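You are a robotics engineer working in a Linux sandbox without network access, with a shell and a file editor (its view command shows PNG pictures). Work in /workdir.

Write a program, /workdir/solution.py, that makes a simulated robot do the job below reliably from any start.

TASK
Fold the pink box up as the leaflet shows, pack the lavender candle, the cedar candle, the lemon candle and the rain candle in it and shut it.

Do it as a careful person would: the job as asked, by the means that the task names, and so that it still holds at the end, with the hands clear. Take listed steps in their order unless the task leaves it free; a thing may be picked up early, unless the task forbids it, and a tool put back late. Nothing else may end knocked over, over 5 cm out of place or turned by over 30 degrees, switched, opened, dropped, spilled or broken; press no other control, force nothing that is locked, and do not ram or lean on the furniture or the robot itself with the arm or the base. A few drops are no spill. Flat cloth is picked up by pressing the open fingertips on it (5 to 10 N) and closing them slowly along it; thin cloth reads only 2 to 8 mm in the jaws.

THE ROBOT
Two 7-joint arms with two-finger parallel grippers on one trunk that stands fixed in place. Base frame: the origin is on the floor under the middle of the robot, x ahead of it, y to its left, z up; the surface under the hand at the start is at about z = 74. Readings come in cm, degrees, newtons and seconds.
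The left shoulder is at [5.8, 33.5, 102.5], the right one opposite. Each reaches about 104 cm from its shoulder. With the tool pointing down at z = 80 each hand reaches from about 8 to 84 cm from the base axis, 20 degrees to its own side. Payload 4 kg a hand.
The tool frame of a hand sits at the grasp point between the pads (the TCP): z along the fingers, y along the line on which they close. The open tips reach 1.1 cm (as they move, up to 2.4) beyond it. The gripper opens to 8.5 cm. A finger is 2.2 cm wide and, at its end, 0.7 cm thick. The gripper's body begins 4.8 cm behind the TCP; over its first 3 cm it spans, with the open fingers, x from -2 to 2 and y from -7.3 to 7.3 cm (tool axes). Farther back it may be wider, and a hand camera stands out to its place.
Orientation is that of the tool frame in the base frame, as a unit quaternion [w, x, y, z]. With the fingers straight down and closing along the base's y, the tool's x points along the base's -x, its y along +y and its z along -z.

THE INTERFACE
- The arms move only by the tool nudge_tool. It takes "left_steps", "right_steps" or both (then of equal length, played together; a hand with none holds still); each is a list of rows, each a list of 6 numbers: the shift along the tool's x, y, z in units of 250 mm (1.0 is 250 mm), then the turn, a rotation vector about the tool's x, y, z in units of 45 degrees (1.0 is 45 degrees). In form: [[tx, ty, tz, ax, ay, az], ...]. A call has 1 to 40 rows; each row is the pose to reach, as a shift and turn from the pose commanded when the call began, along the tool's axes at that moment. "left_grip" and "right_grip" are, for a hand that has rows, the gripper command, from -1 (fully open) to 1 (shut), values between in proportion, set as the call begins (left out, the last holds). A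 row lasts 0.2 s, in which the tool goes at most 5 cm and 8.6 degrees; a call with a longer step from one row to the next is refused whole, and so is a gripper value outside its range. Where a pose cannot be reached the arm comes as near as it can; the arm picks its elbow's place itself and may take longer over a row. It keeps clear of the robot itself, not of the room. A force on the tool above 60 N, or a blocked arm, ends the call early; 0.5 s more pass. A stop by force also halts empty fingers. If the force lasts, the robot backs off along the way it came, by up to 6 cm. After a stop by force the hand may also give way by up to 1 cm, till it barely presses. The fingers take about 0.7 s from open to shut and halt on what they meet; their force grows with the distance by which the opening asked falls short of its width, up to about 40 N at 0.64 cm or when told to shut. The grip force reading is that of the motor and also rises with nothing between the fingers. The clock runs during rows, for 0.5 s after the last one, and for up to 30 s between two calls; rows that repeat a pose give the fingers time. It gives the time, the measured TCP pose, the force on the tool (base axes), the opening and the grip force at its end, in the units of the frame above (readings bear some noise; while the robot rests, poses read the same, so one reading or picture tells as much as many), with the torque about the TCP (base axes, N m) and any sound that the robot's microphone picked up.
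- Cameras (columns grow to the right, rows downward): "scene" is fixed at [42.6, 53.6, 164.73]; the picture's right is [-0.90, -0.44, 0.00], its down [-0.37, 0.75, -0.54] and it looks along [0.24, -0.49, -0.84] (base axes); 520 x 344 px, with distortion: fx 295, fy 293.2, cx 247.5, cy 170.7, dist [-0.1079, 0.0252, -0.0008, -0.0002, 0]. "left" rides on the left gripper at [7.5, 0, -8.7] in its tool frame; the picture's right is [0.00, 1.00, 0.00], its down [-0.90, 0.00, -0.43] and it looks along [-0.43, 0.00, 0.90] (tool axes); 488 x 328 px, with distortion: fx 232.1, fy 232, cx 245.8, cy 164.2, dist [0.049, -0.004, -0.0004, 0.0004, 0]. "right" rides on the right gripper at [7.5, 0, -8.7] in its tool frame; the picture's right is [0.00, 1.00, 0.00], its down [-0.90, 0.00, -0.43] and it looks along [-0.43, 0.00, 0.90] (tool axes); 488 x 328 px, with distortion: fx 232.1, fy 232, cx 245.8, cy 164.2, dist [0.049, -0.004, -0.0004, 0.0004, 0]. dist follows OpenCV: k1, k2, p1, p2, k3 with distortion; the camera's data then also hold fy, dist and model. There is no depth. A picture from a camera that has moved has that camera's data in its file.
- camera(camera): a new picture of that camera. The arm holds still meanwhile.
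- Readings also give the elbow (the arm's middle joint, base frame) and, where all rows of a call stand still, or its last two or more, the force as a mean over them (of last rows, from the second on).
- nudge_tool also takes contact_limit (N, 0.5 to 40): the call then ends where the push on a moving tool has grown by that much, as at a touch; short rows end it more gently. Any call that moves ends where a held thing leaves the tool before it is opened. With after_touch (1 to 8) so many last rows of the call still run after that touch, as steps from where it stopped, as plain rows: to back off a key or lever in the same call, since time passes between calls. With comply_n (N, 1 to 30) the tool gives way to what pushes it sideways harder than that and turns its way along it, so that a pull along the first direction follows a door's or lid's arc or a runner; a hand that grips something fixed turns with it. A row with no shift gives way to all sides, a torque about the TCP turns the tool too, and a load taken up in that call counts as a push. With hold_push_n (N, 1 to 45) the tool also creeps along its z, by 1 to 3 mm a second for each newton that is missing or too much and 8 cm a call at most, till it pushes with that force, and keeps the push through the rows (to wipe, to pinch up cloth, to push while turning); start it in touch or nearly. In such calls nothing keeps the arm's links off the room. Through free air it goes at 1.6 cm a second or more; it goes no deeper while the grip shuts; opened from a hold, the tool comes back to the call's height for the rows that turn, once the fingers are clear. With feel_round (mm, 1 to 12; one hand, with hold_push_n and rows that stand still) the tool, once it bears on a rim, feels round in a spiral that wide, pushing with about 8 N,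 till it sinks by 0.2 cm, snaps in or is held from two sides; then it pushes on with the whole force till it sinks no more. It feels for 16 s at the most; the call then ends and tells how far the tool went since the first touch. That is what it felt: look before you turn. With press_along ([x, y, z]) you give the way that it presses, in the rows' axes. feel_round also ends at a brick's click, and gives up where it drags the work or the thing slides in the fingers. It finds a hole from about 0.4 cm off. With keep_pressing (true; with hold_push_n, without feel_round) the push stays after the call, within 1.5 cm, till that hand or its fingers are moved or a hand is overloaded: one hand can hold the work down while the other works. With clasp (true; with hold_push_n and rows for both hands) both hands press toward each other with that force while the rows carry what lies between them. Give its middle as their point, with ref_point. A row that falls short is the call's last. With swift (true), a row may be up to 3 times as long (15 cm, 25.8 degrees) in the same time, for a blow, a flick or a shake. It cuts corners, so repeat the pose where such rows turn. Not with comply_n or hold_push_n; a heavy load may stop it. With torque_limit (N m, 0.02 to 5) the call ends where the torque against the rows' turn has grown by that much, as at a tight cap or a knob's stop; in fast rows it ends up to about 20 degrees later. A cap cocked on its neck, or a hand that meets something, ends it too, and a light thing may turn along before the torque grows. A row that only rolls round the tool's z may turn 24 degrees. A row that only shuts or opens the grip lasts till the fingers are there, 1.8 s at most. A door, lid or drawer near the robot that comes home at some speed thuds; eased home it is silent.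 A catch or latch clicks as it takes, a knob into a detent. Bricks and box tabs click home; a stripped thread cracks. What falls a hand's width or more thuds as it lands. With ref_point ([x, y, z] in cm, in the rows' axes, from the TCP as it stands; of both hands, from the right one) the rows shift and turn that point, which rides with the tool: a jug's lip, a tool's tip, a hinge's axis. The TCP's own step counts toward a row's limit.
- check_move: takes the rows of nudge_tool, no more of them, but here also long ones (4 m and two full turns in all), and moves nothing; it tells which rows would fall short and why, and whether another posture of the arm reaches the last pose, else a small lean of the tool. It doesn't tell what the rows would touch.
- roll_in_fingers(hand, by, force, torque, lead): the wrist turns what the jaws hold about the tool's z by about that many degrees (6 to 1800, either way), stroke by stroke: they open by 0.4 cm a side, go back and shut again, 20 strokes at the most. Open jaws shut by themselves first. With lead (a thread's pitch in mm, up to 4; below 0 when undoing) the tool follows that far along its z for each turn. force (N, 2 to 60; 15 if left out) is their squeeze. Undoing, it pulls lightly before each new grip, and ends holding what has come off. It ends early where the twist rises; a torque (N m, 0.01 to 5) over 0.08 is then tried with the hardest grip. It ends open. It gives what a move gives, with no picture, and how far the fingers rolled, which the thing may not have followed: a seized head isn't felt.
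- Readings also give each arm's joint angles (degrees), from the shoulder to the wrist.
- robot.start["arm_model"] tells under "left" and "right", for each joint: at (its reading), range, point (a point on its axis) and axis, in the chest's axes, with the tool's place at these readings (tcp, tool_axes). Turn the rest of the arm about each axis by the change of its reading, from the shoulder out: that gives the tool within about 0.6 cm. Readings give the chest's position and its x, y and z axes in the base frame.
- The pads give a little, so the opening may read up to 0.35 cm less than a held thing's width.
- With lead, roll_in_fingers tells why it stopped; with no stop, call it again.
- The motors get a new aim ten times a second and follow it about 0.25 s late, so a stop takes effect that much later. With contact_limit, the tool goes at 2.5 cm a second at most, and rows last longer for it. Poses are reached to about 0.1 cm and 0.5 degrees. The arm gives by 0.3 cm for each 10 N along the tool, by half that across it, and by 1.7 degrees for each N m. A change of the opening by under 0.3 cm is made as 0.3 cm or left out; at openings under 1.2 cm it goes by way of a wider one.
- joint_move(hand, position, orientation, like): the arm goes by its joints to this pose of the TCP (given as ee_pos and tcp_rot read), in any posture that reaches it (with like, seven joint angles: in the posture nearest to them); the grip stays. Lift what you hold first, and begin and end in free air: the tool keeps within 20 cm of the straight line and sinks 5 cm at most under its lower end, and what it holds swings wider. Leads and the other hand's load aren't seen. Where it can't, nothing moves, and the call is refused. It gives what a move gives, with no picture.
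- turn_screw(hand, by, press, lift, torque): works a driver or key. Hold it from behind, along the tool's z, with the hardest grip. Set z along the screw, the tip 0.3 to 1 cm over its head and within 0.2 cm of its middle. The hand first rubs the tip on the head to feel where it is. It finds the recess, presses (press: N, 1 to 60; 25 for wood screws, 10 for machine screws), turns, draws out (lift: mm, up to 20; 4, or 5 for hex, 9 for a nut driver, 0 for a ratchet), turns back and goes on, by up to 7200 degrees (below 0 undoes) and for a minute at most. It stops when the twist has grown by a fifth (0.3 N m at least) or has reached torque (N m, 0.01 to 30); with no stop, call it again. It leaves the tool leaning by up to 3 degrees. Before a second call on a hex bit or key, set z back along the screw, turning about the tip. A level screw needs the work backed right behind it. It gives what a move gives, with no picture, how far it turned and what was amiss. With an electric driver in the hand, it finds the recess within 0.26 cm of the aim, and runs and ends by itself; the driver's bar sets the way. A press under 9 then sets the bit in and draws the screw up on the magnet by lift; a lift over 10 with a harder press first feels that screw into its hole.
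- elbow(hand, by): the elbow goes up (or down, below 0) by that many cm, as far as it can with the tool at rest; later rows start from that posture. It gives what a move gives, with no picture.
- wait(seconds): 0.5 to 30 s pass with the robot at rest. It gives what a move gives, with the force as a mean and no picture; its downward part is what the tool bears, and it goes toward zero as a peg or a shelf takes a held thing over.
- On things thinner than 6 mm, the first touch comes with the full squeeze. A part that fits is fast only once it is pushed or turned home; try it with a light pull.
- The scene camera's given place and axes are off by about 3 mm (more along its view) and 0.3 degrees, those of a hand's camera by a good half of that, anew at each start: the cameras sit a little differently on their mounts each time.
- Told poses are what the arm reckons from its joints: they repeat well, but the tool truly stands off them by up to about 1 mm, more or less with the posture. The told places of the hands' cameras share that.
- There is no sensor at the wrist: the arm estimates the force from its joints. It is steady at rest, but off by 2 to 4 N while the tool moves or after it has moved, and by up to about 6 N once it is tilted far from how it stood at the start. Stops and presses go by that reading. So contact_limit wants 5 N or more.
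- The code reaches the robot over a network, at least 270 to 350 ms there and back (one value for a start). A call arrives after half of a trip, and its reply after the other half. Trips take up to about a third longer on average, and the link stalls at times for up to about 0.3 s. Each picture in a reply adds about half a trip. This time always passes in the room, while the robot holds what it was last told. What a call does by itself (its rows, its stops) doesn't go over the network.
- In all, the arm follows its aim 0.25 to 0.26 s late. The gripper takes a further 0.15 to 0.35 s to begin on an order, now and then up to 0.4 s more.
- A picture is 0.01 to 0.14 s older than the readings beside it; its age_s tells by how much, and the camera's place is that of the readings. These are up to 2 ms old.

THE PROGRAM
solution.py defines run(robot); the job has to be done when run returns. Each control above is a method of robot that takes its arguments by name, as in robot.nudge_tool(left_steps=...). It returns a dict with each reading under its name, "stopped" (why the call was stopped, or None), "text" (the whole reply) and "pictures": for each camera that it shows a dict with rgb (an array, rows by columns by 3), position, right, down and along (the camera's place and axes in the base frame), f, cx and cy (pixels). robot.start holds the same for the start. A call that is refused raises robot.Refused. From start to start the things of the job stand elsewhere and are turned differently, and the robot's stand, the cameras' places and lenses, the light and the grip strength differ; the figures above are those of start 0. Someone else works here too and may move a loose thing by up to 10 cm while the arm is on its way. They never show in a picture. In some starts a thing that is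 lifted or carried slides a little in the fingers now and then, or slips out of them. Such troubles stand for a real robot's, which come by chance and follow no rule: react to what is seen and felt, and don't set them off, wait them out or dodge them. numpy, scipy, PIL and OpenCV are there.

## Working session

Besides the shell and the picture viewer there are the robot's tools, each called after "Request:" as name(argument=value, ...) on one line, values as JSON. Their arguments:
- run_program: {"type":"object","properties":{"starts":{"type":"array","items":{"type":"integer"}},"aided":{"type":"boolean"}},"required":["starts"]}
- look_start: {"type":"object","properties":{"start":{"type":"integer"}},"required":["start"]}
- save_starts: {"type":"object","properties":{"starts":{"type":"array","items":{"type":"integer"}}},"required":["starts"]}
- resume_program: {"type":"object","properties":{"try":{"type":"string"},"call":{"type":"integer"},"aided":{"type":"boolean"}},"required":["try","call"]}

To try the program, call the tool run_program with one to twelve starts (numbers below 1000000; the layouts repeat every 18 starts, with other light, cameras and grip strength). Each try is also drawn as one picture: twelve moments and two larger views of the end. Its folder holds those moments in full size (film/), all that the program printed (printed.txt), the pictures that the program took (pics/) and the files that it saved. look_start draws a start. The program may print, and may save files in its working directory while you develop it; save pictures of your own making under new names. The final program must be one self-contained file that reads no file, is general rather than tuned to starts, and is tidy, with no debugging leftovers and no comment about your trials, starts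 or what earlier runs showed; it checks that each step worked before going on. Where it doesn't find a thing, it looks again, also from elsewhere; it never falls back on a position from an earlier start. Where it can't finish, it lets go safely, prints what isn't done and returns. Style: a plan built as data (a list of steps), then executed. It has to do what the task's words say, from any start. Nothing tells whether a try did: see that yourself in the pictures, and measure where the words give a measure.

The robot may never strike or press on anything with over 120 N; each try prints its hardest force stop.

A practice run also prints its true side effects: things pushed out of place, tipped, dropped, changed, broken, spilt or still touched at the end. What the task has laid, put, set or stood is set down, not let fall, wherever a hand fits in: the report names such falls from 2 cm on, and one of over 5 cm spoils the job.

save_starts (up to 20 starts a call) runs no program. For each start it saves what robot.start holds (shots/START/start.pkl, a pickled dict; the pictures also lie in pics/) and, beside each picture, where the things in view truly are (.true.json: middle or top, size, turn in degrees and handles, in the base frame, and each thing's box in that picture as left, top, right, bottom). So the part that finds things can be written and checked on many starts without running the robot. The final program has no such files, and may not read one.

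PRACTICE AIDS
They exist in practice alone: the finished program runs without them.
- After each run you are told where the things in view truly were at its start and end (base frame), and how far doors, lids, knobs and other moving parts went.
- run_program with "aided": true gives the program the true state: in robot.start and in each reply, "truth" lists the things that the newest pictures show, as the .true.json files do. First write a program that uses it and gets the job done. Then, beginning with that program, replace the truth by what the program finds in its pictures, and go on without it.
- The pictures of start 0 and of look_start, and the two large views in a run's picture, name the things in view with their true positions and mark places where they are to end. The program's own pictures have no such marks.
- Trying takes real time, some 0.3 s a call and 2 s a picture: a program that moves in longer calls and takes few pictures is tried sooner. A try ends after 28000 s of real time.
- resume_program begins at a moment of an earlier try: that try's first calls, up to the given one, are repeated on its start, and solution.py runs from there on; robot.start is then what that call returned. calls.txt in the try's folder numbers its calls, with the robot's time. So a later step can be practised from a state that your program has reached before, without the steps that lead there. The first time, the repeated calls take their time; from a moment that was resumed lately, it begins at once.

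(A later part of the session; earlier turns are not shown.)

Request:
run_program(starts=[36,38,42,45,47,49,50,51,52,53], aided=true)

```text
start 36: the program ran to its end; ended at 847 s after 356 calls; force stops 0; side effects: none; picture: runs/056_start36/film.png
truly, at the start (base frame, cm): pink box middle [66.9, 6.4, 74.1], turned -179.0 degrees; lavender candle middle [66.6, 41.9, 75.7], turned 0.0 degrees; pink box inside top [66.9, 6.3, 74.3], turned -179.0 degrees; cedar candle middle [58.1, 38.6, 75.7], turned -152.0 degrees; lemon candle middle [62.7, -34.8, 75.7], turned -153.0 degrees; rain candle middle [74.3, -32.1, 75.7], turned 71.0 degrees; pink box right lid wing middle [57.5, -15.9, 74.1], turned to 0.0 degrees (shut 90.0, open 0.0); pink box right back ear middle [56.3, -4.8, 74.1], turned to 0.0 degrees (shut 90.0, open 0.0); pink box lid middle [67.2, -15.5, 74.1], turned to 0.0 degrees (shut 90.0, open 0.0); pink box lid flap middle [67.3, -25.7, 74.1], turned to 0.0 degrees (shut 90.0, open 0.0); pink box right front ear middle [56.1, 17.6, 74.1], turned to -0.0 degrees (shut 90.0, open 0.0); pink box back wall middle [67.0, -4.8, 74.1], turned to -0.0 degrees (shut 90.0, open 0.0); pink box inner wall middle [66.7, 23.4, 74.1], turned to -0.0 degrees (shut 90.0, open 0.0); pink box right side middle [56.2, 6.3, 74.1], turned to -0.0 degrees (shut 90.0, open 0.0); pink box wall top middle [66.8, 20.6, 74.1], turned to -0.0 degrees (shut 90.0, open 0.0); pink box left lid wing middle [76.8, -15.7, 74.1], turned to 0.0 degrees (shut 90.0, open 0.0)
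truly, at the end (base frame, cm): pink box middle [58.9, 1.4, 74.1], turned 180.0 degrees; pink box wall top middle [58.9, 9.7, 79.3], turned to 87.7 degrees (shut 90.0, open 0.0); pink box lid flap middle [58.9, 8.9, 77.3], turned to 87.7 degrees (shut 90.0, open 0.0); pink box lid middle [58.9, 0.7, 79.3], turned to 91.8 degrees (shut 90.0, open 0.0); pink box inner wall middle [58.9, 9.4, 76.8], turned to 91.5 degrees (shut 90.0, open 0.0); pink box front wall middle [58.9, 10.1, 76.7], turned to 89.4 degrees (shut 90.0, open 0.0); pink box left lid wing middle [66.6, 1.0, 77.4], turned to 89.8 degrees (shut 90.0, open 0.0); pink box left side middle [67.0, 1.4, 76.7], turned to 89.8 degrees (shut 90.0, open 0.0); pink box back wall middle [58.9, -7.4, 76.7], turned to 87.5 degrees (shut 90.0, open 0.0); pink box right lid wing middle [51.3, 1.1, 77.4], turned to 94.3 degrees (shut 90.0, open 0.0); pink box right side middle [50.7, 1.4, 76.7], turned to 89.2 degrees (shut 90.0, open 0.0); leaflet middle [95.1, -6.4, 87.3], turned -90.0 degrees
truly, parts that move: pink box right lid wing turns from 90 (shut) to 0 (open) degrees: 0 at the start, 0 to 171.1 on the way, 94.3 at the end; pink box right back ear turns from 90 (shut) to 0 (open) degrees: 0 at the start, -69.3 to 168.3 on the way, 89.4 at the end; pink box lid turns from 90 (shut) to 0 (open) degrees: 0 at the start, -0.1 to 91.8 on the way, 91.8 at the end; pink box lid flap turns from 90 (shut) to 0 (open) degrees: 0 at the start, 0 to 109.5 on the way, 87.7 at the end; pink box right front ear turns from 90 (shut) to 0 (open) degrees: -0 at the start, -69.3 to 166.9 on the way, 89.6 at the end; pink box back wall turns from 90 (shut) to 0 (open) degrees: -0 at the start, -0 to 90.5 on the way, 87.5 at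 the end; pink box inner wall turns from 90 (shut) to 0 (open) degrees: -0 at the start, -0 to 107.7 on the way, 91.5 at the end; pink box right side turns from 90 (shut) to 0 (open) degrees: -0 at the start, -0 to 158.4 on the way, 89.2 at the end
The box is folded, packed and shut. 356 846.1

start 38: the program ran to its end; ended at 799 s after 343 calls; force stops 0; side effects: none; picture: runs/056_start38/film.png
truly, at the start (base frame, cm): pink box middle [65.8, 8.0, 74.1], turned 178.0 degrees; lavender candle middle [60.5, 39.2, 75.7], turned -101.0 degrees; pink box inside top [65.8, 7.8, 74.3], turned 178.0 degrees; cedar candle middle [71.0, 46.7, 75.7], turned 2.0 degrees; lemon candle middle [68.3, -36.7, 75.7], turned 93.0 degrees; rain candle middle [79.5, -35.6, 75.7], turned 77.0 degrees; pink box right lid wing middle [55.4, -13.9, 74.1], turned to 0.0 degrees (shut 90.0, open 0.0); pink box right back ear middle [54.8, -2.8, 74.1], turned to 0.0 degrees (shut 90.0, open 0.0); pink box lid middle [65.1, -13.9, 74.1], turned to 0.0 degrees (shut 90.0, open 0.0); pink box right front ear middle [55.5, 19.6, 74.1], turned to -0.0 degrees (shut 90.0, open 0.0); pink box lid flap middle [64.8, -24.2, 74.1], turned to 0.0 degrees (shut 90.0, open 0.0); pink box back wall middle [65.5, -3.2, 74.1], turned to -0.0 degrees (shut 90.0, open 0.0); pink box right side middle [55.1, 8.3, 74.1], turned to -0.0 degrees (shut 90.0, open 0.0); pink box inner wall middle [66.4, 24.9, 74.1], turned to -0.0 degrees (shut 90.0, open 0.0); pink box wall top middle [66.3, 22.1, 74.1], turned to -0.0 degrees (shut 90.0, open 0.0); pink box front wall middle [66.2, 19.2, 74.1], turned to -0.0 degrees (shut 90.0, open 0.0)
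truly, at the end (base frame, cm): pink box wall top middle [63.8, 9.6, 79.3], turned to 86.6 degrees (shut 90.0, open 0.0); pink box lid flap middle [63.8, 8.9, 77.7], turned to 91.0 degrees (shut 90.0, open 0.0); pink box lid middle [63.8, 0.7, 79.5], turned to 88.8 degrees (shut 90.0, open 0.0); pink box inner wall middle [63.8, 9.3, 76.8], turned to 92.6 degrees (shut 90.0, open 0.0); pink box front wall middle [63.8, 10.0, 76.7], turned to 89.4 degrees (shut 90.0, open 0.0); pink box left lid wing middle [71.5, 1.1, 77.5], turned to 90.2 degrees (shut 90.0, open 0.0); pink box right lid wing middle [56.1, 1.2, 77.5], turned to 91.3 degrees (shut 90.0, open 0.0); pink box left side middle [72.0, 1.2, 76.7], turned to 89.6 degrees (shut 90.0, open 0.0); pink box right side middle [55.6, 1.3, 76.7], turned to 89.1 degrees (shut 90.0, open 0.0); pink box back wall middle [63.8, -7.4, 76.7], turned to 89.3 degrees (shut 90.0, open 0.0); pink box left back ear middle [69.1, -7.1, 76.7], turned to 89.6 degrees (shut 90.0, open 0.0); leaflet middle [103.8, -1.3, 87.3], turned -110.0 degrees
truly, parts that move: pink box right lid wing turns from 90 (shut) to 0 (open) degrees: 0 at the start, 0 to 172 on the way, 91.3 at the end; pink box right back ear turns from 90 (shut) to 0 (open) degrees: 0 at the start, -64.1 to 166.6 on the way, 89.6 at the end; pink box lid turns from 90 (shut) to 0 (open) degrees: 0 at the start, -0.1 to 88.8 on the way, 88.8 at the end; pink box right front ear turns from 90 (shut) to 0 (open) degrees: -0 at the start, -64.1 to 169.8 on the way, 89.6 at the end; pink box lid flap turns from 90 (shut) to 0 (open) degrees: 0 at the start, 0 to 109.6 on the way, 91 at the end; pink box back wall turns from 90 (shut) to 0 (open) degrees: -0 at the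 start, -0.1 to 90.5 on the way, 89.3 at the end; pink box right side turns from 90 (shut) to 0 (open) degrees: -0 at the start, -0 to 157.2 on the way, 89.1 at the end; pink box inner wall turns from 90 (shut) to 0 (open) degrees: -0 at the start, -0 to 109.2 on the way, 92.6 at the end
The box is folded, packed and shut. 343 798.2

start 42: the program ran to its end; ended at 788 s after 344 calls; force stops 0; side effects: none; picture: runs/056_start42/film.png
truly, at the start (base frame, cm): pink box middle [65.5, 6.7, 74.1], turned -170.0 degrees; lavender candle middle [59.2, 42.9, 75.7], turned 121.0 degrees; pink box inside top [65.5, 6.5, 74.3], turned -170.0 degrees; cedar candle middle [74.4, 38.9, 75.7], turned 118.0 degrees; lemon candle middle [61.2, -34.0, 75.7], turned -20.0 degrees; rain candle middle [57.0, -25.1, 75.7], turned -18.0 degrees; pink box right back ear middle [56.8, -6.1, 74.1], turned to 0.0 degrees (shut 90.0, open 0.0); pink box right lid wing middle [59.7, -16.9, 74.1], turned to 0.0 degrees (shut 90.0, open 0.0); pink box lid middle [69.2, -14.9, 74.1], turned to 0.0 degrees (shut 90.0, open 0.0); pink box back wall middle [67.4, -4.3, 74.1], turned to -0.0 degrees (shut 90.0, open 0.0); pink box right side middle [54.9, 4.9, 74.1], turned to -0.0 degrees (shut 90.0, open 0.0); pink box inner wall middle [62.6, 23.4, 74.1], turned to -0.0 degrees (shut 90.0, open 0.0); pink box right front ear middle [53.0, 16.0, 74.1], turned to -0.0 degrees (shut 90.0, open 0.0); pink box wall top middle [63.1, 20.6, 74.1], turned to -0.0 degrees (shut 90.0, open 0.0); pink box lid flap middle [71.0, -25.0, 74.1], turned to 0.0 degrees (shut 90.0, open 0.0); pink box front wall middle [63.6, 17.8, 74.1], turned to -0.0 degrees (shut 90.0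, open 0.0)
truly, at the end (base frame, cm): pink box middle [59.0, 0.2, 74.1], turned -180.0 degrees; pink box wall top middle [58.9, 8.6, 79.3], turned to 85.3 degrees (shut 90.0, open 0.0); pink box lid flap middle [58.9, 7.8, 77.5], turned to 89.8 degrees (shut 90.0, open 0.0); pink box lid middle [59.0, -0.4, 79.4], turned to 89.9 degrees (shut 90.0, open 0.0); pink box inner wall middle [58.9, 8.2, 76.8], turned to 93.8 degrees (shut 90.0, open 0.0); pink box front wall middle [58.9, 8.9, 76.7], turned to 89.4 degrees (shut 90.0, open 0.0); pink box left lid wing middle [66.7, 0.1, 77.5], turned to 89.6 degrees (shut 90.0, open 0.0); pink box left side middle [67.1, 0.3, 76.7], turned to 89.1 degrees (shut 90.0, open 0.0); pink box back wall middle [59.0, -8.5, 76.7], turned to 88.8 degrees (shut 90.0, open 0.0); pink box right lid wing middle [51.2, 0.0, 77.5], turned to 88.3 degrees (shut 90.0, open 0.0); pink box left back ear middle [64.3, -8.1, 76.7], turned to 89.5 degrees (shut 90.0, open 0.0); pink box right side middle [50.8, 0.2, 76.7], turned to 89.1 degrees (shut 90.0, open 0.0); leaflet middle [102.4, 4.2, 87.3], turned -105.0 degrees
truly, parts that move: pink box right back ear turns from 90 (shut) to 0 (open) degrees: 0 at the start, -71 to 166.5 on the way, 89.5 at the end; pink box right lid wing turns from 90 (shut) to 0 (open) degrees: 0 at the start, 0 to 168.6 on the way, 88.3 at the end; pink box lid turns from 90 (shut) to 0 (open) degrees: 0 at the start, -2.2 to 89.9 on the way, 89.9 at the end; pink box back wall turns from 90 (shut) to 0 (open) degrees: -0 at the start, -0 to 90.5 on the way, 88.8 at the end; pink box right side turns from 90 (shut) to 0 (open) degrees: -0 at the start, -0 to 159.1 on the way, 89.1 at the end; pink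 box inner wall turns from 90 (shut) to 0 (open) degrees: -0 at the start, -0 to 107.6 on the way, 93.8 at the end; pink box right front ear turns from 90 (shut) to 0 (open) degrees: -0 at the start, -71.1 to 168.1 on the way, 89.6 at the end; pink box wall top turns from 90 (shut) to 0 (open) degrees: -0 at the start, -0 to 107.9 on the way, 85.3 at the end
The box is folded, packed and shut. 344 786.6

start 45: the program ran to its end; ended at 860 s after 376 calls; force stops 0; side effects: none; picture: runs/056_start45/film.png
truly, at the start (base frame, cm): pink box middle [66.5, 3.1, 74.1], turned 167.0 degrees; lavender candle middle [63.1, 38.7, 75.7], turned -26.0 degrees; pink box inside top [66.4, 3.0, 74.3], turned 167.0 degrees; cedar candle middle [54.5, 32.0, 75.7], turned -58.0 degrees; lemon candle middle [76.5, -25.3, 75.7], turned -97.0 degrees; rain candle middle [65.4, -34.1, 75.7], turned -67.0 degrees; pink box right lid wing middle [52.0, -16.4, 74.1], turned to 0.0 degrees (shut 90.0, open 0.0); pink box lid middle [61.5, -18.2, 74.1], turned to -0.0 degrees (shut 90.0, open 0.0); pink box right front ear middle [58.6, 16.5, 74.1], turned to 0.0 degrees (shut 90.0, open 0.0); pink box lid flap middle [59.2, -28.2, 74.1], turned to -0.0 degrees (shut 90.0, open 0.0); pink box right back ear middle [53.5, -5.3, 74.1], turned to 0.0 degrees (shut 90.0, open 0.0); pink box back wall middle [63.9, -7.8, 74.1], turned to 0.0 degrees (shut 90.0, open 0.0); pink box right side middle [56.0, 5.5, 74.1], turned to 0.0 degrees (shut 90.0, open 0.0); pink box left lid wing middle [70.9, -20.8, 74.1], turned to 0.0 degrees (shut 90.0, open 0.0); pink box wall top middle [69.7, 16.9, 74.1], turned to 0.0 degrees (shut 90.0, open 0.0); pink box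 inner wall middle [70.3, 19.6, 74.1], turned to 0.0 degrees (shut 90.0, open 0.0)
truly, at the end (base frame, cm): pink box middle [59.3, 0.9, 74.1], turned 180.0 degrees; pink box wall top middle [59.3, 9.3, 79.3], turned to 86.5 degrees (shut 90.0, open 0.0); pink box lid middle [59.3, 0.3, 79.2], turned to 92.7 degrees (shut 90.0, open 0.0); pink box lid flap middle [59.3, 8.5, 77.0], turned to 87.1 degrees (shut 90.0, open 0.0); pink box inner wall middle [59.3, 8.9, 76.8], turned to 92.7 degrees (shut 90.0, open 0.0); pink box front wall middle [59.3, 9.6, 76.7], turned to 89.4 degrees (shut 90.0, open 0.0); pink box left lid wing middle [66.9, 0.6, 77.2], turned to 90.7 degrees (shut 90.0, open 0.0); pink box left side middle [67.4, 0.9, 76.7], turned to 89.3 degrees (shut 90.0, open 0.0); pink box back wall middle [59.2, -7.8, 76.7], turned to 87.8 degrees (shut 90.0, open 0.0); pink box right lid wing middle [51.5, 0.6, 77.2], turned to 88.8 degrees (shut 90.0, open 0.0); pink box right side middle [51.1, 1.0, 76.7], turned to 89.3 degrees (shut 90.0, open 0.0); leaflet middle [96.1, -0.7, 87.3], turned -97.0 degrees
truly, parts that move: pink box right lid wing turns from 90 (shut) to 0 (open) degrees: 0 at the start, 0 to 169.5 on the way, 88.8 at the end; pink box lid turns from 90 (shut) to 0 (open) degrees: -0 at the start, -0.2 to 92.7 on the way, 92.7 at the end; pink box right front ear turns from 90 (shut) to 0 (open) degrees: 0 at the start, -72.5 to 166.5 on the way, 89.6 at the end; pink box lid flap turns from 90 (shut) to 0 (open) degrees: -0 at the start, -0 to 111.2 on the way, 87.1 at the end; pink box right back ear turns from 90 (shut) to 0 (open) degrees: 0 at the start, -72.5 to 168.7 on the way, 89.4 at the end; pink box back wall turns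 from 90 (shut) to 0 (open) degrees: 0 at the start, 0 to 90.5 on the way, 87.8 at the end; pink box right side turns from 90 (shut) to 0 (open) degrees: 0 at the start, 0 to 159.5 on the way, 89.3 at the end; pink box left lid wing turns from 90 (shut) to 0 (open) degrees: 0 at the start, -0.1 to 172 on the way, 90.7 at the end
The box is folded, packed and shut. 376 858.6

start 47: the program ran to its end; ended at 860 s after 371 calls; force stops 0; side effects: none; picture: runs/056_start47/film.png
truly, at the start (base frame, cm): pink box middle [65.4, 2.6, 74.1], turned 171.0 degrees; lavender candle middle [66.3, 32.9, 75.7], turned 75.0 degrees; pink box inside top [65.3, 2.4, 74.3], turned 171.0 degrees; cedar candle middle [68.5, 40.9, 75.7], turned 69.0 degrees; lemon candle middle [83.3, -31.4, 75.7], turned -116.0 degrees; rain candle middle [72.1, -34.9, 75.7], turned -48.0 degrees; pink box right front ear middle [56.5, 15.3, 74.1], turned to -0.0 degrees (shut 90.0, open 0.0); pink box inner wall middle [68.0, 19.3, 74.1], turned to -0.0 degrees (shut 90.0, open 0.0); pink box wall top middle [67.6, 16.5, 74.1], turned to -0.0 degrees (shut 90.0, open 0.0); pink box front wall middle [67.1, 13.7, 74.1], turned to -0.0 degrees (shut 90.0, open 0.0); pink box right side middle [54.8, 4.2, 74.1], turned to -0.0 degrees (shut 90.0, open 0.0); pink box left front ear middle [77.7, 12.0, 74.1], turned to -0.0 degrees (shut 90.0, open 0.0); pink box left side middle [75.9, 0.9, 74.1], turned to -0.0 degrees (shut 90.0, open 0.0)
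truly, at the end (base frame, cm): pink box middle [63.9, 1.3, 74.1], turned 180.0 degrees; pink box wall top middle [63.9, 9.6, 79.3], turned to 85.7 degrees (shut 90.0, open 0.0); pink box lid flap middle [63.9, 8.8, 77.3], turned to 87.8 degrees (shut 90.0, open 0.0); pink box lid middle [63.9, 0.6, 79.3], turned to 91.9 degrees (shut 90.0, open 0.0); pink box inner wall middle [63.9, 9.3, 76.8], turned to 93.4 degrees (shut 90.0, open 0.0); pink box front wall middle [64.0, 10.0, 76.7], turned to 89.4 degrees (shut 90.0, open 0.0); pink box left lid wing middle [71.6, 0.9, 77.4], turned to 89.1 degrees (shut 90.0, open 0.0); pink box right lid wing middle [56.1, 1.0, 77.4], turned to 88.0 degrees (shut 90.0, open 0.0); pink box left side middle [72.1, 1.2, 76.7], turned to 89.2 degrees (shut 90.0, open 0.0); pink box right side middle [55.7, 1.3, 76.7], turned to 89.2 degrees (shut 90.0, open 0.0); pink box back wall middle [63.8, -7.5, 76.7], turned to 87.5 degrees (shut 90.0, open 0.0); pink box left back ear middle [69.1, -7.1, 76.7], turned to 89.4 degrees (shut 90.0, open 0.0)
truly, parts that move: pink box right front ear turns from 90 (shut) to 0 (open) degrees: -0 at the start, -65 to 168.4 on the way, 89.6 at the end; pink box inner wall turns from 90 (shut) to 0 (open) degrees: -0 at the start, -0 to 108.7 on the way, 93.4 at the end; pink box wall top turns from 90 (shut) to 0 (open) degrees: -0 at the start, -0 to 108.4 on the way, 85.7 at the end; pink box front wall turns from 90 (shut) to 0 (open) degrees: -0 at the start, -0 to 90.5 on the way, 89.4 at the end; pink box right side turns from 90 (shut) to 0 (open) degrees: -0 at the start, -0 to 157.5 on the way, 89.2 at the end; pink box left front ear turns from 90 (shut) to 0 (open) degrees: -0 at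 the start, -74.4 to 166.5 on the way, 89.6 at the end; pink box left side turns from 90 (shut) to 0 (open) degrees: -0 at the start, -0 to 160.1 on the way, 89.2 at the end; pink box lid flap turns from 90 (shut) to 0 (open) degrees: 0 at the start, 0 to 107 on the way, 87.8 at the end
The box is folded, packed and shut. 371 858.7

start 49: the program ran to its end; ended at 858 s after 363 calls; force stops 0; side effects: none; picture: runs/056_start49/film.png
truly, at the start (base frame, cm): pink box middle [63.2, 4.5, 74.1], turned 173.0 degrees; lavender candle middle [83.9, 32.1, 75.7], turned 116.0 degrees; pink box inside top [63.2, 4.3, 74.3], turned 173.0 degrees; cedar candle middle [62.7, 41.1, 75.7], turned 111.0 degrees; lemon candle middle [57.7, -33.3, 75.7], turned 39.0 degrees; rain candle middle [80.8, -47.8, 75.7], turned -64.0 degrees; pink box right front ear middle [54.0, 17.0, 74.1], turned to -0.0 degrees (shut 90.0, open 0.0); pink box inner wall middle [65.3, 21.3, 74.1], turned to -0.0 degrees (shut 90.0, open 0.0); pink box wall top middle [65.0, 18.5, 74.1], turned to -0.0 degrees (shut 90.0, open 0.0); pink box front wall middle [64.6, 15.6, 74.1], turned to -0.0 degrees (shut 90.0, open 0.0); pink box right lid wing middle [50.8, -16.4, 74.1], turned to 0.0 degrees (shut 90.0, open 0.0); pink box lid flap middle [59.2, -27.4, 74.1], turned to 0.0 degrees (shut 90.0, open 0.0); pink box lid middle [60.4, -17.3, 74.1], turned to 0.0 degrees (shut 90.0, open 0.0); pink box right side middle [52.6, 5.8, 74.1], turned to -0.0 degrees (shut 90.0, open 0.0); pink box right back ear middle [51.2, -5.3, 74.1], turned to 0.0 degrees (shut 90.0, open 0.0); pink box left front ear middle [75.2, 14.3, 74.1], turned to -0.0 degrees (shut 90.0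, open 0.0)
truly, at the end (base frame, cm): pink box middle [59.0, -0.1, 74.1], turned 180.0 degrees; pink box wall top middle [59.0, 8.3, 79.3], turned to 85.3 degrees (shut 90.0, open 0.0); pink box lid middle [59.0, -0.6, 79.3], turned to 90.6 degrees (shut 90.0, open 0.0); pink box lid flap middle [59.0, 7.5, 77.2], turned to 89.4 degrees (shut 90.0, open 0.0); pink box inner wall middle [59.0, 7.9, 76.8], turned to 93.9 degrees (shut 90.0, open 0.0); pink box front wall middle [59.0, 8.6, 76.7], turned to 89.5 degrees (shut 90.0, open 0.0); pink box left lid wing middle [66.7, -0.3, 77.3], turned to 90.4 degrees (shut 90.0, open 0.0); pink box left side middle [67.2, -0.1, 76.7], turned to 89.2 degrees (shut 90.0, open 0.0); pink box back wall middle [59.0, -8.8, 76.7], turned to 89.4 degrees (shut 90.0, open 0.0); pink box right lid wing middle [51.4, -0.3, 77.3], turned to 94.3 degrees (shut 90.0, open 0.0); pink box right side middle [50.8, -0.1, 76.7], turned to 89.2 degrees (shut 90.0, open 0.0); leaflet middle [93.6, -0.3, 87.3], turned -87.0 degrees
truly, parts that move: pink box right front ear turns from 90 (shut) to 0 (open) degrees: -0 at the start, -72.3 to 167.4 on the way, 89.6 at the end; pink box inner wall turns from 90 (shut) to 0 (open) degrees: -0 at the start, -0 to 109.3 on the way, 93.9 at the end; pink box wall top turns from 90 (shut) to 0 (open) degrees: -0 at the start, -0 to 105.6 on the way, 85.3 at the end; pink box front wall turns from 90 (shut) to 0 (open) degrees: -0 at the start, -0 to 90.5 on the way, 89.5 at the end; pink box right lid wing turns from 90 (shut) to 0 (open) degrees: 0 at the start, 0 to 170.9 on the way, 94.3 at the end; pink box lid flap turns from 90 (shut) to 0 (open) degrees: 0 at the start, 0 to 108.3 on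 the way, 89.4 at the end; pink box lid turns from 90 (shut) to 0 (open) degrees: 0 at the start, -0.1 to 90.6 on the way, 90.6 at the end; pink box right side turns from 90 (shut) to 0 (open) degrees: -0 at the start, -0 to 159.2 on the way, 89.2 at the end
The box is folded, packed and shut. 363 856.6

start 50: the program ran to its end; ended at 824 s after 354 calls; force stops 0; side effects: none; picture: runs/056_start50/film.png
truly, at the start (base frame, cm): pink box middle [64.8, 16.6, 74.1], turned -162.0 degrees; lavender candle middle [56.6, 38.8, 75.7], turned -17.0 degrees; pink box inside top [64.8, 16.4, 74.3], turned -162.0 degrees; cedar candle middle [64.7, 46.8, 75.7], turned 174.0 degrees; lemon candle middle [58.9, -41.4, 75.7], turned 17.0 degrees; rain candle middle [76.8, -33.7, 75.7], turned -144.0 degrees; pink box right front ear middle [51.1, 24.0, 74.1], turned to -0.0 degrees (shut 90.0, open 0.0); pink box inner wall middle [59.6, 32.7, 74.1], turned to -0.0 degrees (shut 90.0, open 0.0); pink box wall top middle [60.4, 30.0, 74.1], turned to -0.0 degrees (shut 90.0, open 0.0); pink box front wall middle [61.3, 27.3, 74.1], turned to -0.0 degrees (shut 90.0, open 0.0); pink box right side middle [54.6, 13.3, 74.1], turned to -0.0 degrees (shut 90.0, open 0.0); pink box right lid wing middle [62.5, -7.6, 74.1], turned to 0.0 degrees (shut 90.0, open 0.0); pink box right back ear middle [58.1, 2.7, 74.1], turned to 0.0 degrees (shut 90.0, open 0.0); pink box left front ear middle [71.5, 30.6, 74.1], turned to -0.0 degrees (shut 90.0, open 0.0); pink box lid middle [71.6, -4.3, 74.1], turned to 0.0 degrees (shut 90.0, open 0.0); pink box back wall middle [68.3, 5.9, 74.1], turned to -0.0 degrees (shut 90.0, open 0.0)
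truly, at the end (base frame, cm): pink box middle [58.8, 0.5, 74.1], turned 180.0 degrees; pink box wall top middle [58.8, 8.9, 79.3], turned to 87.4 degrees (shut 90.0, open 0.0); pink box lid flap middle [58.8, 8.1, 77.5], turned to 89.7 degrees (shut 90.0, open 0.0); pink box lid middle [58.8, -0.1, 79.4], turned to 90.1 degrees (shut 90.0, open 0.0); pink box inner wall middle [58.8, 8.5, 76.8], turned to 91.8 degrees (shut 90.0, open 0.0); pink box front wall middle [58.8, 9.2, 76.7], turned to 89.4 degrees (shut 90.0, open 0.0); pink box left lid wing middle [66.4, 0.3, 77.4], turned to 90.6 degrees (shut 90.0, open 0.0); pink box left side middle [67.0, 0.5, 76.7], turned to 89.1 degrees (shut 90.0, open 0.0); pink box back wall middle [58.8, -8.2, 76.7], turned to 88.7 degrees (shut 90.0, open 0.0); pink box right lid wing middle [51.1, 0.3, 77.4], turned to 89.6 degrees (shut 90.0, open 0.0); pink box right side middle [50.6, 0.6, 76.7], turned to 89.2 degrees (shut 90.0, open 0.0); pink box left back ear middle [64.1, -7.8, 76.7], turned to 89.5 degrees (shut 90.0, open 0.0); leaflet middle [101.3, -4.7, 87.3], turned -82.0 degrees
truly, parts that move: pink box right front ear turns from 90 (shut) to 0 (open) degrees: -0 at the start, -69.2 to 167.9 on the way, 89.6 at the end; pink box inner wall turns from 90 (shut) to 0 (open) degrees: -0 at the start, -0 to 107.1 on the way, 91.8 at the end; pink box wall top turns from 90 (shut) to 0 (open) degrees: -0 at the start, -0 to 109.8 on the way, 87.4 at the end; pink box front wall turns from 90 (shut) to 0 (open) degrees: -0 at the start, -0 to 90.6 on the way, 89.4 at the end; pink box right side turns from 90 (shut) to 0 (open) degrees: -0 at the start, -0 to 158.5 on the way, 89.2 at the end; pink box right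 lid wing turns from 90 (shut) to 0 (open) degrees: 0 at the start, 0 to 170.2 on the way, 89.6 at the end; pink box right back ear turns from 90 (shut) to 0 (open) degrees: 0 at the start, -69.2 to 166.9 on the way, 89.5 at the end; pink box left front ear turns from 90 (shut) to 0 (open) degrees: -0 at the start, -42.3 to 166.6 on the way, 89.6 at the end
The box is folded, packed and shut. 354 823.1

start 51: the program ran to its end; ended at 866 s after 376 calls; force stops 0; side effects: none; picture: runs/056_start51/film.png
truly, at the start (base frame, cm): pink box middle [64.3, 2.8, 74.1], turned 169.0 degrees; lavender candle middle [52.3, 29.5, 75.7], turned -173.0 degrees; pink box inside top [64.2, 2.6, 74.3], turned 169.0 degrees; cedar candle middle [69.1, 36.4, 75.7], turned 103.0 degrees; lemon candle middle [83.8, -33.5, 75.7], turned 100.0 degrees; rain candle middle [55.0, -45.9, 75.7], turned -160.0 degrees; pink box right front ear middle [55.9, 15.9, 74.1], turned to -0.0 degrees (shut 90.0, open 0.0); pink box right lid wing middle [50.4, -17.2, 74.1], turned to 0.0 degrees (shut 90.0, open 0.0); pink box lid flap middle [58.0, -28.8, 74.1], turned to 0.0 degrees (shut 90.0, open 0.0); pink box lid middle [60.0, -18.7, 74.1], turned to 0.0 degrees (shut 90.0, open 0.0); pink box right side middle [53.7, 4.9, 74.1], turned to -0.0 degrees (shut 90.0, open 0.0); pink box inner wall middle [67.6, 19.4, 74.1], turned to -0.0 degrees (shut 90.0, open 0.0); pink box wall top middle [67.0, 16.6, 74.1], turned to -0.0 degrees (shut 90.0, open 0.0); pink box front wall middle [66.4, 13.8, 74.1], turned to -0.0 degrees (shut 90.0, open 0.0); pink box right back ear middle [51.6, -6.1, 74.1], turned to 0.0 degrees (shut 90.0, open 0.0); pink box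 left lid wing middle [69.4, -20.9, 74.1], turned to 0.0 degrees (shut 90.0, open 0.0)
truly, at the end (base frame, cm): pink box middle [58.8, 0.8, 74.1], turned 180.0 degrees; pink box wall top middle [58.8, 9.1, 79.3], turned to 87.5 degrees (shut 90.0, open 0.0); pink box lid middle [58.8, 0.1, 79.1], turned to 92.6 degrees (shut 90.0, open 0.0); pink box lid flap middle [58.8, 8.3, 76.9], turned to 87.2 degrees (shut 90.0, open 0.0); pink box inner wall middle [58.8, 8.8, 76.8], turned to 91.7 degrees (shut 90.0, open 0.0); pink box front wall middle [58.8, 9.5, 76.7], turned to 89.4 degrees (shut 90.0, open 0.0); pink box left lid wing middle [66.5, 0.4, 77.1], turned to 90.8 degrees (shut 90.0, open 0.0); pink box left side middle [67.0, 0.8, 76.7], turned to 89.4 degrees (shut 90.0, open 0.0); pink box back wall middle [58.8, -7.9, 76.7], turned to 88.2 degrees (shut 90.0, open 0.0); pink box right lid wing middle [51.1, 0.5, 77.1], turned to 89.4 degrees (shut 90.0, open 0.0); pink box right side middle [50.6, 0.8, 76.7], turned to 89.3 degrees (shut 90.0, open 0.0); leaflet middle [94.1, -0.8, 87.3], turned -86.0 degrees
truly, parts that move: pink box right front ear turns from 90 (shut) to 0 (open) degrees: -0 at the start, -73.6 to 166.7 on the way, 89.6 at the end; pink box right lid wing turns from 90 (shut) to 0 (open) degrees: 0 at the start, 0 to 170.2 on the way, 89.4 at the end; pink box lid flap turns from 90 (shut) to 0 (open) degrees: 0 at the start, 0 to 107.2 on the way, 87.2 at the end; pink box lid turns from 90 (shut) to 0 (open) degrees: 0 at the start, -0.8 to 92.6 on the way, 92.6 at the end; pink box right side turns from 90 (shut) to 0 (open) degrees: -0 at the start, -0 to 159.7 on the way, 89.3 at the end; pink box inner wall turns from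 90 (shut) to 0 (open) degrees: -0 at the start, -0 to 108.9 on the way, 91.7 at the end; pink box wall top turns from 90 (shut) to 0 (open) degrees: -0 at the start, -0 to 108.2 on the way, 87.5 at the end; pink box front wall turns from 90 (shut) to 0 (open) degrees: -0 at the start, -0.1 to 90 on the way, 89.4 at the end
The box is folded, packed and shut. 376 864.6

start 52: the program ran to its end; ended at 877 s after 378 calls; force stops 0; side effects: none; picture: runs/056_start52/film.png
truly, at the start (base frame, cm): pink box middle [66.1, 13.6, 74.1], turned -177.0 degrees; lavender candle middle [81.4, 42.0, 75.7], turned 92.0 degrees; pink box inside top [66.1, 13.5, 74.3], turned -177.0 degrees; cedar candle middle [62.0, 43.9, 75.7], turned 72.0 degrees; lemon candle middle [54.4, -34.5, 75.7], turned 10.0 degrees; rain candle middle [64.7, -28.7, 75.7], turned -15.0 degrees; pink box right lid wing middle [57.4, -9.0, 74.1], turned to 0.0 degrees (shut 90.0, open 0.0); pink box right front ear middle [54.9, 24.4, 74.1], turned to -0.0 degrees (shut 90.0, open 0.0); pink box lid middle [67.1, -8.3, 74.1], turned to 0.0 degrees (shut 90.0, open 0.0); pink box lid flap middle [67.5, -18.5, 74.1], turned to 0.0 degrees (shut 90.0, open 0.0); pink box right side middle [55.4, 13.1, 74.1], turned to -0.0 degrees (shut 90.0, open 0.0); pink box right back ear middle [55.9, 2.0, 74.1], turned to 0.0 degrees (shut 90.0, open 0.0); pink box wall top middle [65.5, 27.7, 74.1], turned to -0.0 degrees (shut 90.0, open 0.0); pink box front wall middle [65.6, 24.8, 74.1], turned to -0.0 degrees (shut 90.0, open 0.0); pink box inner wall middle [65.3, 30.6, 74.1], turned to -0.0 degrees (shut 90.0, open 0.0); pink box back wall middle [66.6, 2.4, 74.1],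 turned to -0.0 degrees (shut 90.0, open 0.0)
truly, at the end (base frame, cm): pink box middle [59.1, 0.9, 74.1], turned 180.0 degrees; pink box wall top middle [59.1, 9.3, 79.3], turned to 86.0 degrees (shut 90.0, open 0.0); pink box lid middle [59.1, 0.4, 79.3], turned to 89.7 degrees (shut 90.0, open 0.0); pink box lid flap middle [59.1, 8.6, 77.2], turned to 90.5 degrees (shut 90.0, open 0.0); pink box inner wall middle [59.1, 8.9, 76.8], turned to 93.1 degrees (shut 90.0, open 0.0); pink box front wall middle [59.1, 9.6, 76.7], turned to 89.4 degrees (shut 90.0, open 0.0); pink box left lid wing middle [66.8, 0.7, 77.3], turned to 89.5 degrees (shut 90.0, open 0.0); pink box left side middle [67.3, 0.9, 76.7], turned to 89.2 degrees (shut 90.0, open 0.0); pink box back wall middle [59.1, -7.7, 76.7], turned to 90.1 degrees (shut 90.0, open 0.0); pink box right lid wing middle [51.4, 0.8, 77.3], turned to 89.7 degrees (shut 90.0, open 0.0); pink box left back ear middle [64.4, -7.4, 76.7], turned to 89.6 degrees (shut 90.0, open 0.0); pink box right side middle [50.9, 0.9, 76.7], turned to 89.2 degrees (shut 90.0, open 0.0); leaflet middle [93.5, 8.2, 87.3], turned -94.0 degrees
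truly, parts that move: pink box right lid wing turns from 90 (shut) to 0 (open) degrees: 0 at the start, 0 to 170.4 on the way, 89.7 at the end; pink box right front ear turns from 90 (shut) to 0 (open) degrees: -0 at the start, -72.3 to 166.7 on the way, 89.6 at the end; pink box lid turns from 90 (shut) to 0 (open) degrees: 0 at the start, -0.8 to 89.7 on the way, 89.7 at the end; pink box lid flap turns from 90 (shut) to 0 (open) degrees: 0 at the start, 0 to 108.4 on the way, 90.5 at the end; pink box right side turns from 90 (shut) to 0 (open) degrees: -0 at the start, -0 to 159.5 on the way, 89.2 at the end; pink box right back ear turns from 90 (shut) to 0 (open) degrees: 0 at the start, -72.3 to 166.4 on the way, 89.6 at the end; pink box wall top turns from 90 (shut) to 0 (open) degrees: -0 at the start, -0 to 103.5 on the way, 86 at the end; pink box front wall turns from 90 (shut) to 0 (open) degrees: -0 at the start, -0 to 90.5 on the way, 89.4 at the end
The box is folded, packed and shut. 378 875.9

start 53: the program ran to its end; ended at 926 s after 387 calls; force stops 0; side effects: none; picture: runs/056_start53/film.png
truly, at the start (base frame, cm): pink box middle [65.7, 13.0, 74.1], turned 178.0 degrees; lavender candle middle [59.4, 47.1, 75.7], turned -123.0 degrees; pink box inside top [65.7, 12.9, 74.3], turned 178.0 degrees; cedar candle middle [84.6, 47.2, 75.7], turned 8.0 degrees; lemon candle middle [66.3, -25.4, 75.7], turned -37.0 degrees; rain candle middle [66.6, -39.3, 75.7], turned -177.0 degrees; pink box right lid wing middle [55.1, -8.8, 74.1], turned to 0.0 degrees (shut 90.0, open 0.0); pink box lid flap middle [64.3, -19.1, 74.1], turned to 0.0 degrees (shut 90.0, open 0.0); pink box right front ear middle [55.5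, 24.7, 74.1], turned to -0.0 degrees (shut 90.0, open 0.0); pink box lid middle [64.8, -8.9, 74.1], turned to 0.0 degrees (shut 90.0, open 0.0); pink box inner wall middle [66.5, 30.0, 74.1], turned to -0.0 degrees (shut 90.0, open 0.0); pink box wall top middle [66.3, 27.1, 74.1], turned to -0.0 degrees (shut 90.0, open 0.0); pink box right back ear middle [54.6, 2.3, 74.1], turned to 0.0 degrees (shut 90.0, open 0.0); pink box front wall middle [66.2, 24.3, 74.1], turned to -0.0 degrees (shut 90.0, open 0.0); pink box right side middle [55.0, 13.5, 74.1], turned to -0.0 degrees (shut 90.0, open 0.0); pink box back wall middle [65.2, 1.8, 74.1], turned to -0.0 degrees (shut 90.0, open 0.0)
truly, at the end (base frame, cm): pink box middle [63.9, 0.8, 74.1], turned 179.0 degrees; pink box wall top middle [64.0, 9.1, 79.3], turned to 83.0 degrees (shut 90.0, open 0.0); pink box lid flap middle [63.9, 8.3, 77.8], turned to 90.8 degrees (shut 90.0, open 0.0); pink box lid middle [63.9, 0.2, 79.6], turned to 88.7 degrees (shut 90.0, open 0.0); pink box inner wall middle [63.9, 8.7, 76.8], turned to 96.1 degrees (shut 90.0, open 0.0); pink box front wall middle [64.0, 9.4, 76.7], turned to 89.5 degrees (shut 90.0, open 0.0); pink box left lid wing middle [71.5, 0.5, 77.6], turned to 90.9 degrees (shut 90.0, open 0.0); pink box right lid wing middle [56.3, 0.6, 77.6], turned to 93.4 degrees (shut 90.0, open 0.0); pink box left side middle [72.1, 0.7, 76.7], turned to 89.0 degrees (shut 90.0, open 0.0); pink box right side middle [55.7, 0.8, 76.7], turned to 89.0 degrees (shut 90.0, open 0.0); pink box back wall middle [63.8, -8.0, 76.7], turned to 88.9 degrees (shut 90.0, open 0.0); pink box left back ear middle [69.1, -7.6, 76.7], turned to 89.5 degrees (shut 90.0, open 0.0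); leaflet middle [103.5, -2.8, 87.3], turned -81.0 degrees
truly, parts that move: pink box right lid wing turns from 90 (shut) to 0 (open) degrees: 0 at the start, 0 to 170.1 on the way, 93.4 at the end; pink box lid flap turns from 90 (shut) to 0 (open) degrees: 0 at the start, 0 to 107.7 on the way, 90.8 at the end; pink box right front ear turns from 90 (shut) to 0 (open) degrees: -0 at the start, -65.9 to 167.1 on the way, 89.6 at the end; pink box lid turns from 90 (shut) to 0 (open) degrees: 0 at the start, -0.1 to 88.7 on the way, 88.7 at the end; pink box inner wall turns from 90 (shut) to 0 (open) degrees: -0 at the start, -0 to 109.5 on the way, 96.1 at the end; pink box wall top turns from 90 (shut) to 0 (open) degrees: -0 at the start, -0 to 103.5 on the way, 83 at the end; pink box right back ear turns from 90 (shut) to 0 (open) degrees: 0 at the start, -65.8 to 167.1 on the way, 90 at the end; pink box front wall turns from 90 (shut) to 0 (open) degrees: -0 at the start, -0 to 90.5 on the way, 89.5 at the end
The box is folded, packed and shut. 387 924.4
```

```bash
cd /workdir; for d in runs/056_*; do echo "$d: drags $(grep -c '^== .*drag' $d/log.txt) steps $(grep -c '^== ' $d/log.txt) maxE $(grep -o ' E[0-9]*' $d/log.txt | tr -d ' E' | sort -n | tail -1) maxF $(grep -o ' F[0-9]*/[0-9]*' $d/log.txt | tr -d ' F' | tr '/' '\n' | sort -n | tail -1) minr $(grep -o ' r[01]\.[0-9]*' $d/log.txt | sort | head -1)"; grep '^== ' $d/log.txt | cut -d' ' -f3- | grep -v 'drag\|move the' | uniq -cd | tr '\n' ';'; grep -v '^== \|^  #\|^edge\|heard: click, click\|^The box\|hand): touch' $d/log.txt | cut -c1-150; grep -o 'look x[2-9].*' $d/log.txt | cut -c1-120; tail -2 $d/log.txt | head -1 | cut -c1-200; done
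```

```text
runs/056_start36: drags 3 steps 28 maxE 56 maxF 22 minr  r0.77
      2 fold up the far side;      2 fold up the near wing;   >> 190 nudge_tool ['stopped in row 4 (left hand): the held thing left the tool']
  #356 t846 look x1 r0.97 cpu2.7 E49 F5/5 (58.9 1.5 -0.3) in 10.5/10.3 err(0.02 0.11 -0.3) WT=91/88 BW=88/88 LID=96/92 FLAP=87/88 NFE=84/90 FFE=79/90 rai~0.4
runs/056_start38: drags 4 steps 27 maxE 52 maxF 23 minr  r0.84
fold up the far side: the left hand fell short of its pose
   >> 184 nudge_tool ['stopped in row 4 (left hand): the held thing left the tool']
   >> 188 nudge_tool ['stopped in row 3 (left hand): the held thing left the tool']
  #343 t798 look x1 r0.99 cpu2.7 E47 F6/5 (63.8 1.4 -0.3) in 10.4/10.2 err(-0.03 0.12 -0.2) WT=91/87 IW=89/93 BW=89/89 LID=95/89 FLAP=96/91 NFE=79/90 FFE=79/90 FBE=85/90  !R6:8
runs/056_start42: drags 4 steps 27 maxE 53 maxF 21 minr  r0.86
  #344 t787 look x1 r0.95 cpu2.9 E50 F4/6 (59.0 0.3 0.4) in 10.4/10.6 err(0.07 0.06 0.1) WT=91/85 IW=88/94 BW=88/89 LID=92/90 FLAP=96/90 NBE=86/90 FFE=76/90 FBE=85/90 
runs/056_start45: drags 5 steps 30 maxE 53 maxF 22 minr  r0.83
      2 fold up the far side;fold up the far side: the left hand fell short of its pose
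   >> 208 nudge_tool ['stopped in row 4 (left hand): the held thing left the tool']
   >> 211 nudge_tool ['stopped in row 3 (left hand): the held thing left the tool']
   >> 212 nudge_tool ['stopped in row 4 (left hand): the held thing left the tool']
  #376 t859 look x1 r0.96 cpu2.7 E51 F5/6 (59.4 1.0 -0.1) in 10.9/10.6 err(0.12 0.10 0.2) WT=93/86 BW=87/88 LID=93/93 FLAP=90/87 NS=93/89 FFE=85/90 rai~0.4
runs/056_start47: drags 5 steps 30 maxE 53 maxF 21 minr  r0.80
      2 fold up the far side;      2 pack the lemon candle;   >> 194 nudge_tool ['stopped in row 4 (left hand): the held thing left the tool']
  #371 t859 look x1 r0.97 cpu2.7 E49 F7/5 (64.0 1.3 -0.5) in 10.7/10.2 err(0.13 0.03 -0.2) WT=90/86 BW=87/88 LID=93/92 FLAP=93/88 NFE=84/90 
runs/056_start49: drags 4 steps 29 maxE 55 maxF 21 minr  r0.86
      2 fold up the near wing;      2 pack the lavender candle;      2 pack the rain candle;   >> 172 nudge_tool ['stopped in row 3 (left hand): the held thing left the tool']
  #363 t857 look x1 r0.97 cpu2.6 E52 F5/5 (59.1 -0.2 -0.1) in 10.5/10.4 err(0.10 -0.10 -0.1) WT=92/85 IW=90/94 BW=90/89 LID=118/91 FLAP=93/89 NFE=84/90 NBE=86/90 FFE=94/90 
runs/056_start50: drags 4 steps 27 maxE 52 maxF 23 minr  r0.84
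   >> 190 nudge_tool ['stopped in row 4 (left hand): the held thing left the tool']
  #354 t823 look x1 r0.96 cpu2.5 E47 F6/5 (58.8 0.4 -0.1) in 10.5/10.3 err(0.03 -0.11 0.0) BW=87/89 LID=99/90 FLAP=84/90 NFE=84/90 NBE=85/90 FFE=81/90 
runs/056_start51: drags 5 steps 30 maxE 54 maxF 24 minr  r0.83
      2 pack the lemon candle;move the candles out of the way: the fingers met something beside the rain candle
   >> 205 nudge_tool ['stopped in row 4 (left hand): the held thing left the tool']
  #376 t865 look x1 r0.96 cpu2.6 E51 F7/7 (58.8 0.8 -0.2) in 10.4/10.2 err(-0.02 -0.04 -0.2) BW=88/88 LID=93/93 FLAP=90/87 NFE=83/90 NBE=86/90 FFE=80/90 FBE=86/90 
runs/056_start52: drags 4 steps 29 maxE 55 maxF 24 minr  r0.78
      3 pack the lavender candle;   >> 187 nudge_tool ['stopped in row 4 (left hand): the held thing left the tool']
   >> 190 nudge_tool ['stopped in row 3 (left hand): the held thing left the tool']
   >> 289 nudge_tool ['stopped in row 6 (left hand): the held thing left the tool']
pack the lavender candle: stopped in row 6 (left hand): the held thing left the tool; the commanded pose is now the measured one
  #378 t876 look x1 r0.96 cpu2.7 E51 F5/5 (59.2 0.9 -0.2) in 10.7/10.5 err(0.17 -0.04 -0.2) WT=93/86 BW=90/90 LID=91/90 FLAP=93/90 NFE=85/90 NBE=86/90 FFE=75/90 FBE=85/90 
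runs/056_start53: drags 4 steps 30 maxE 50 maxF 20 minr  r0.84
      2 fold up the near wing;      2 pack the cedar candle;      2 pack the lemon candle;   >> 189 nudge_tool ['stopped in row 4 (left hand): the held thing left the tool']
   >> 329 nudge_tool ['right hand out of reach, approached as far as the arm can: row 6 (row 6: joint 4 at its end (1 is at the shoulder); short by 1.
pack the lemon candle: the right hand fell short of its pose
  #387 t924 look x1 r0.99 cpu2.5 E48 F5/4 (63.8 0.8 -0.7) in 10.6/10.0 err(-0.05 0.02 -0.2) WT=90/83 IW=87/96 BW=88/89 LID=97/89 FLAP=120/91 NFE=85/90 FFE=79/90  !R6:11
```

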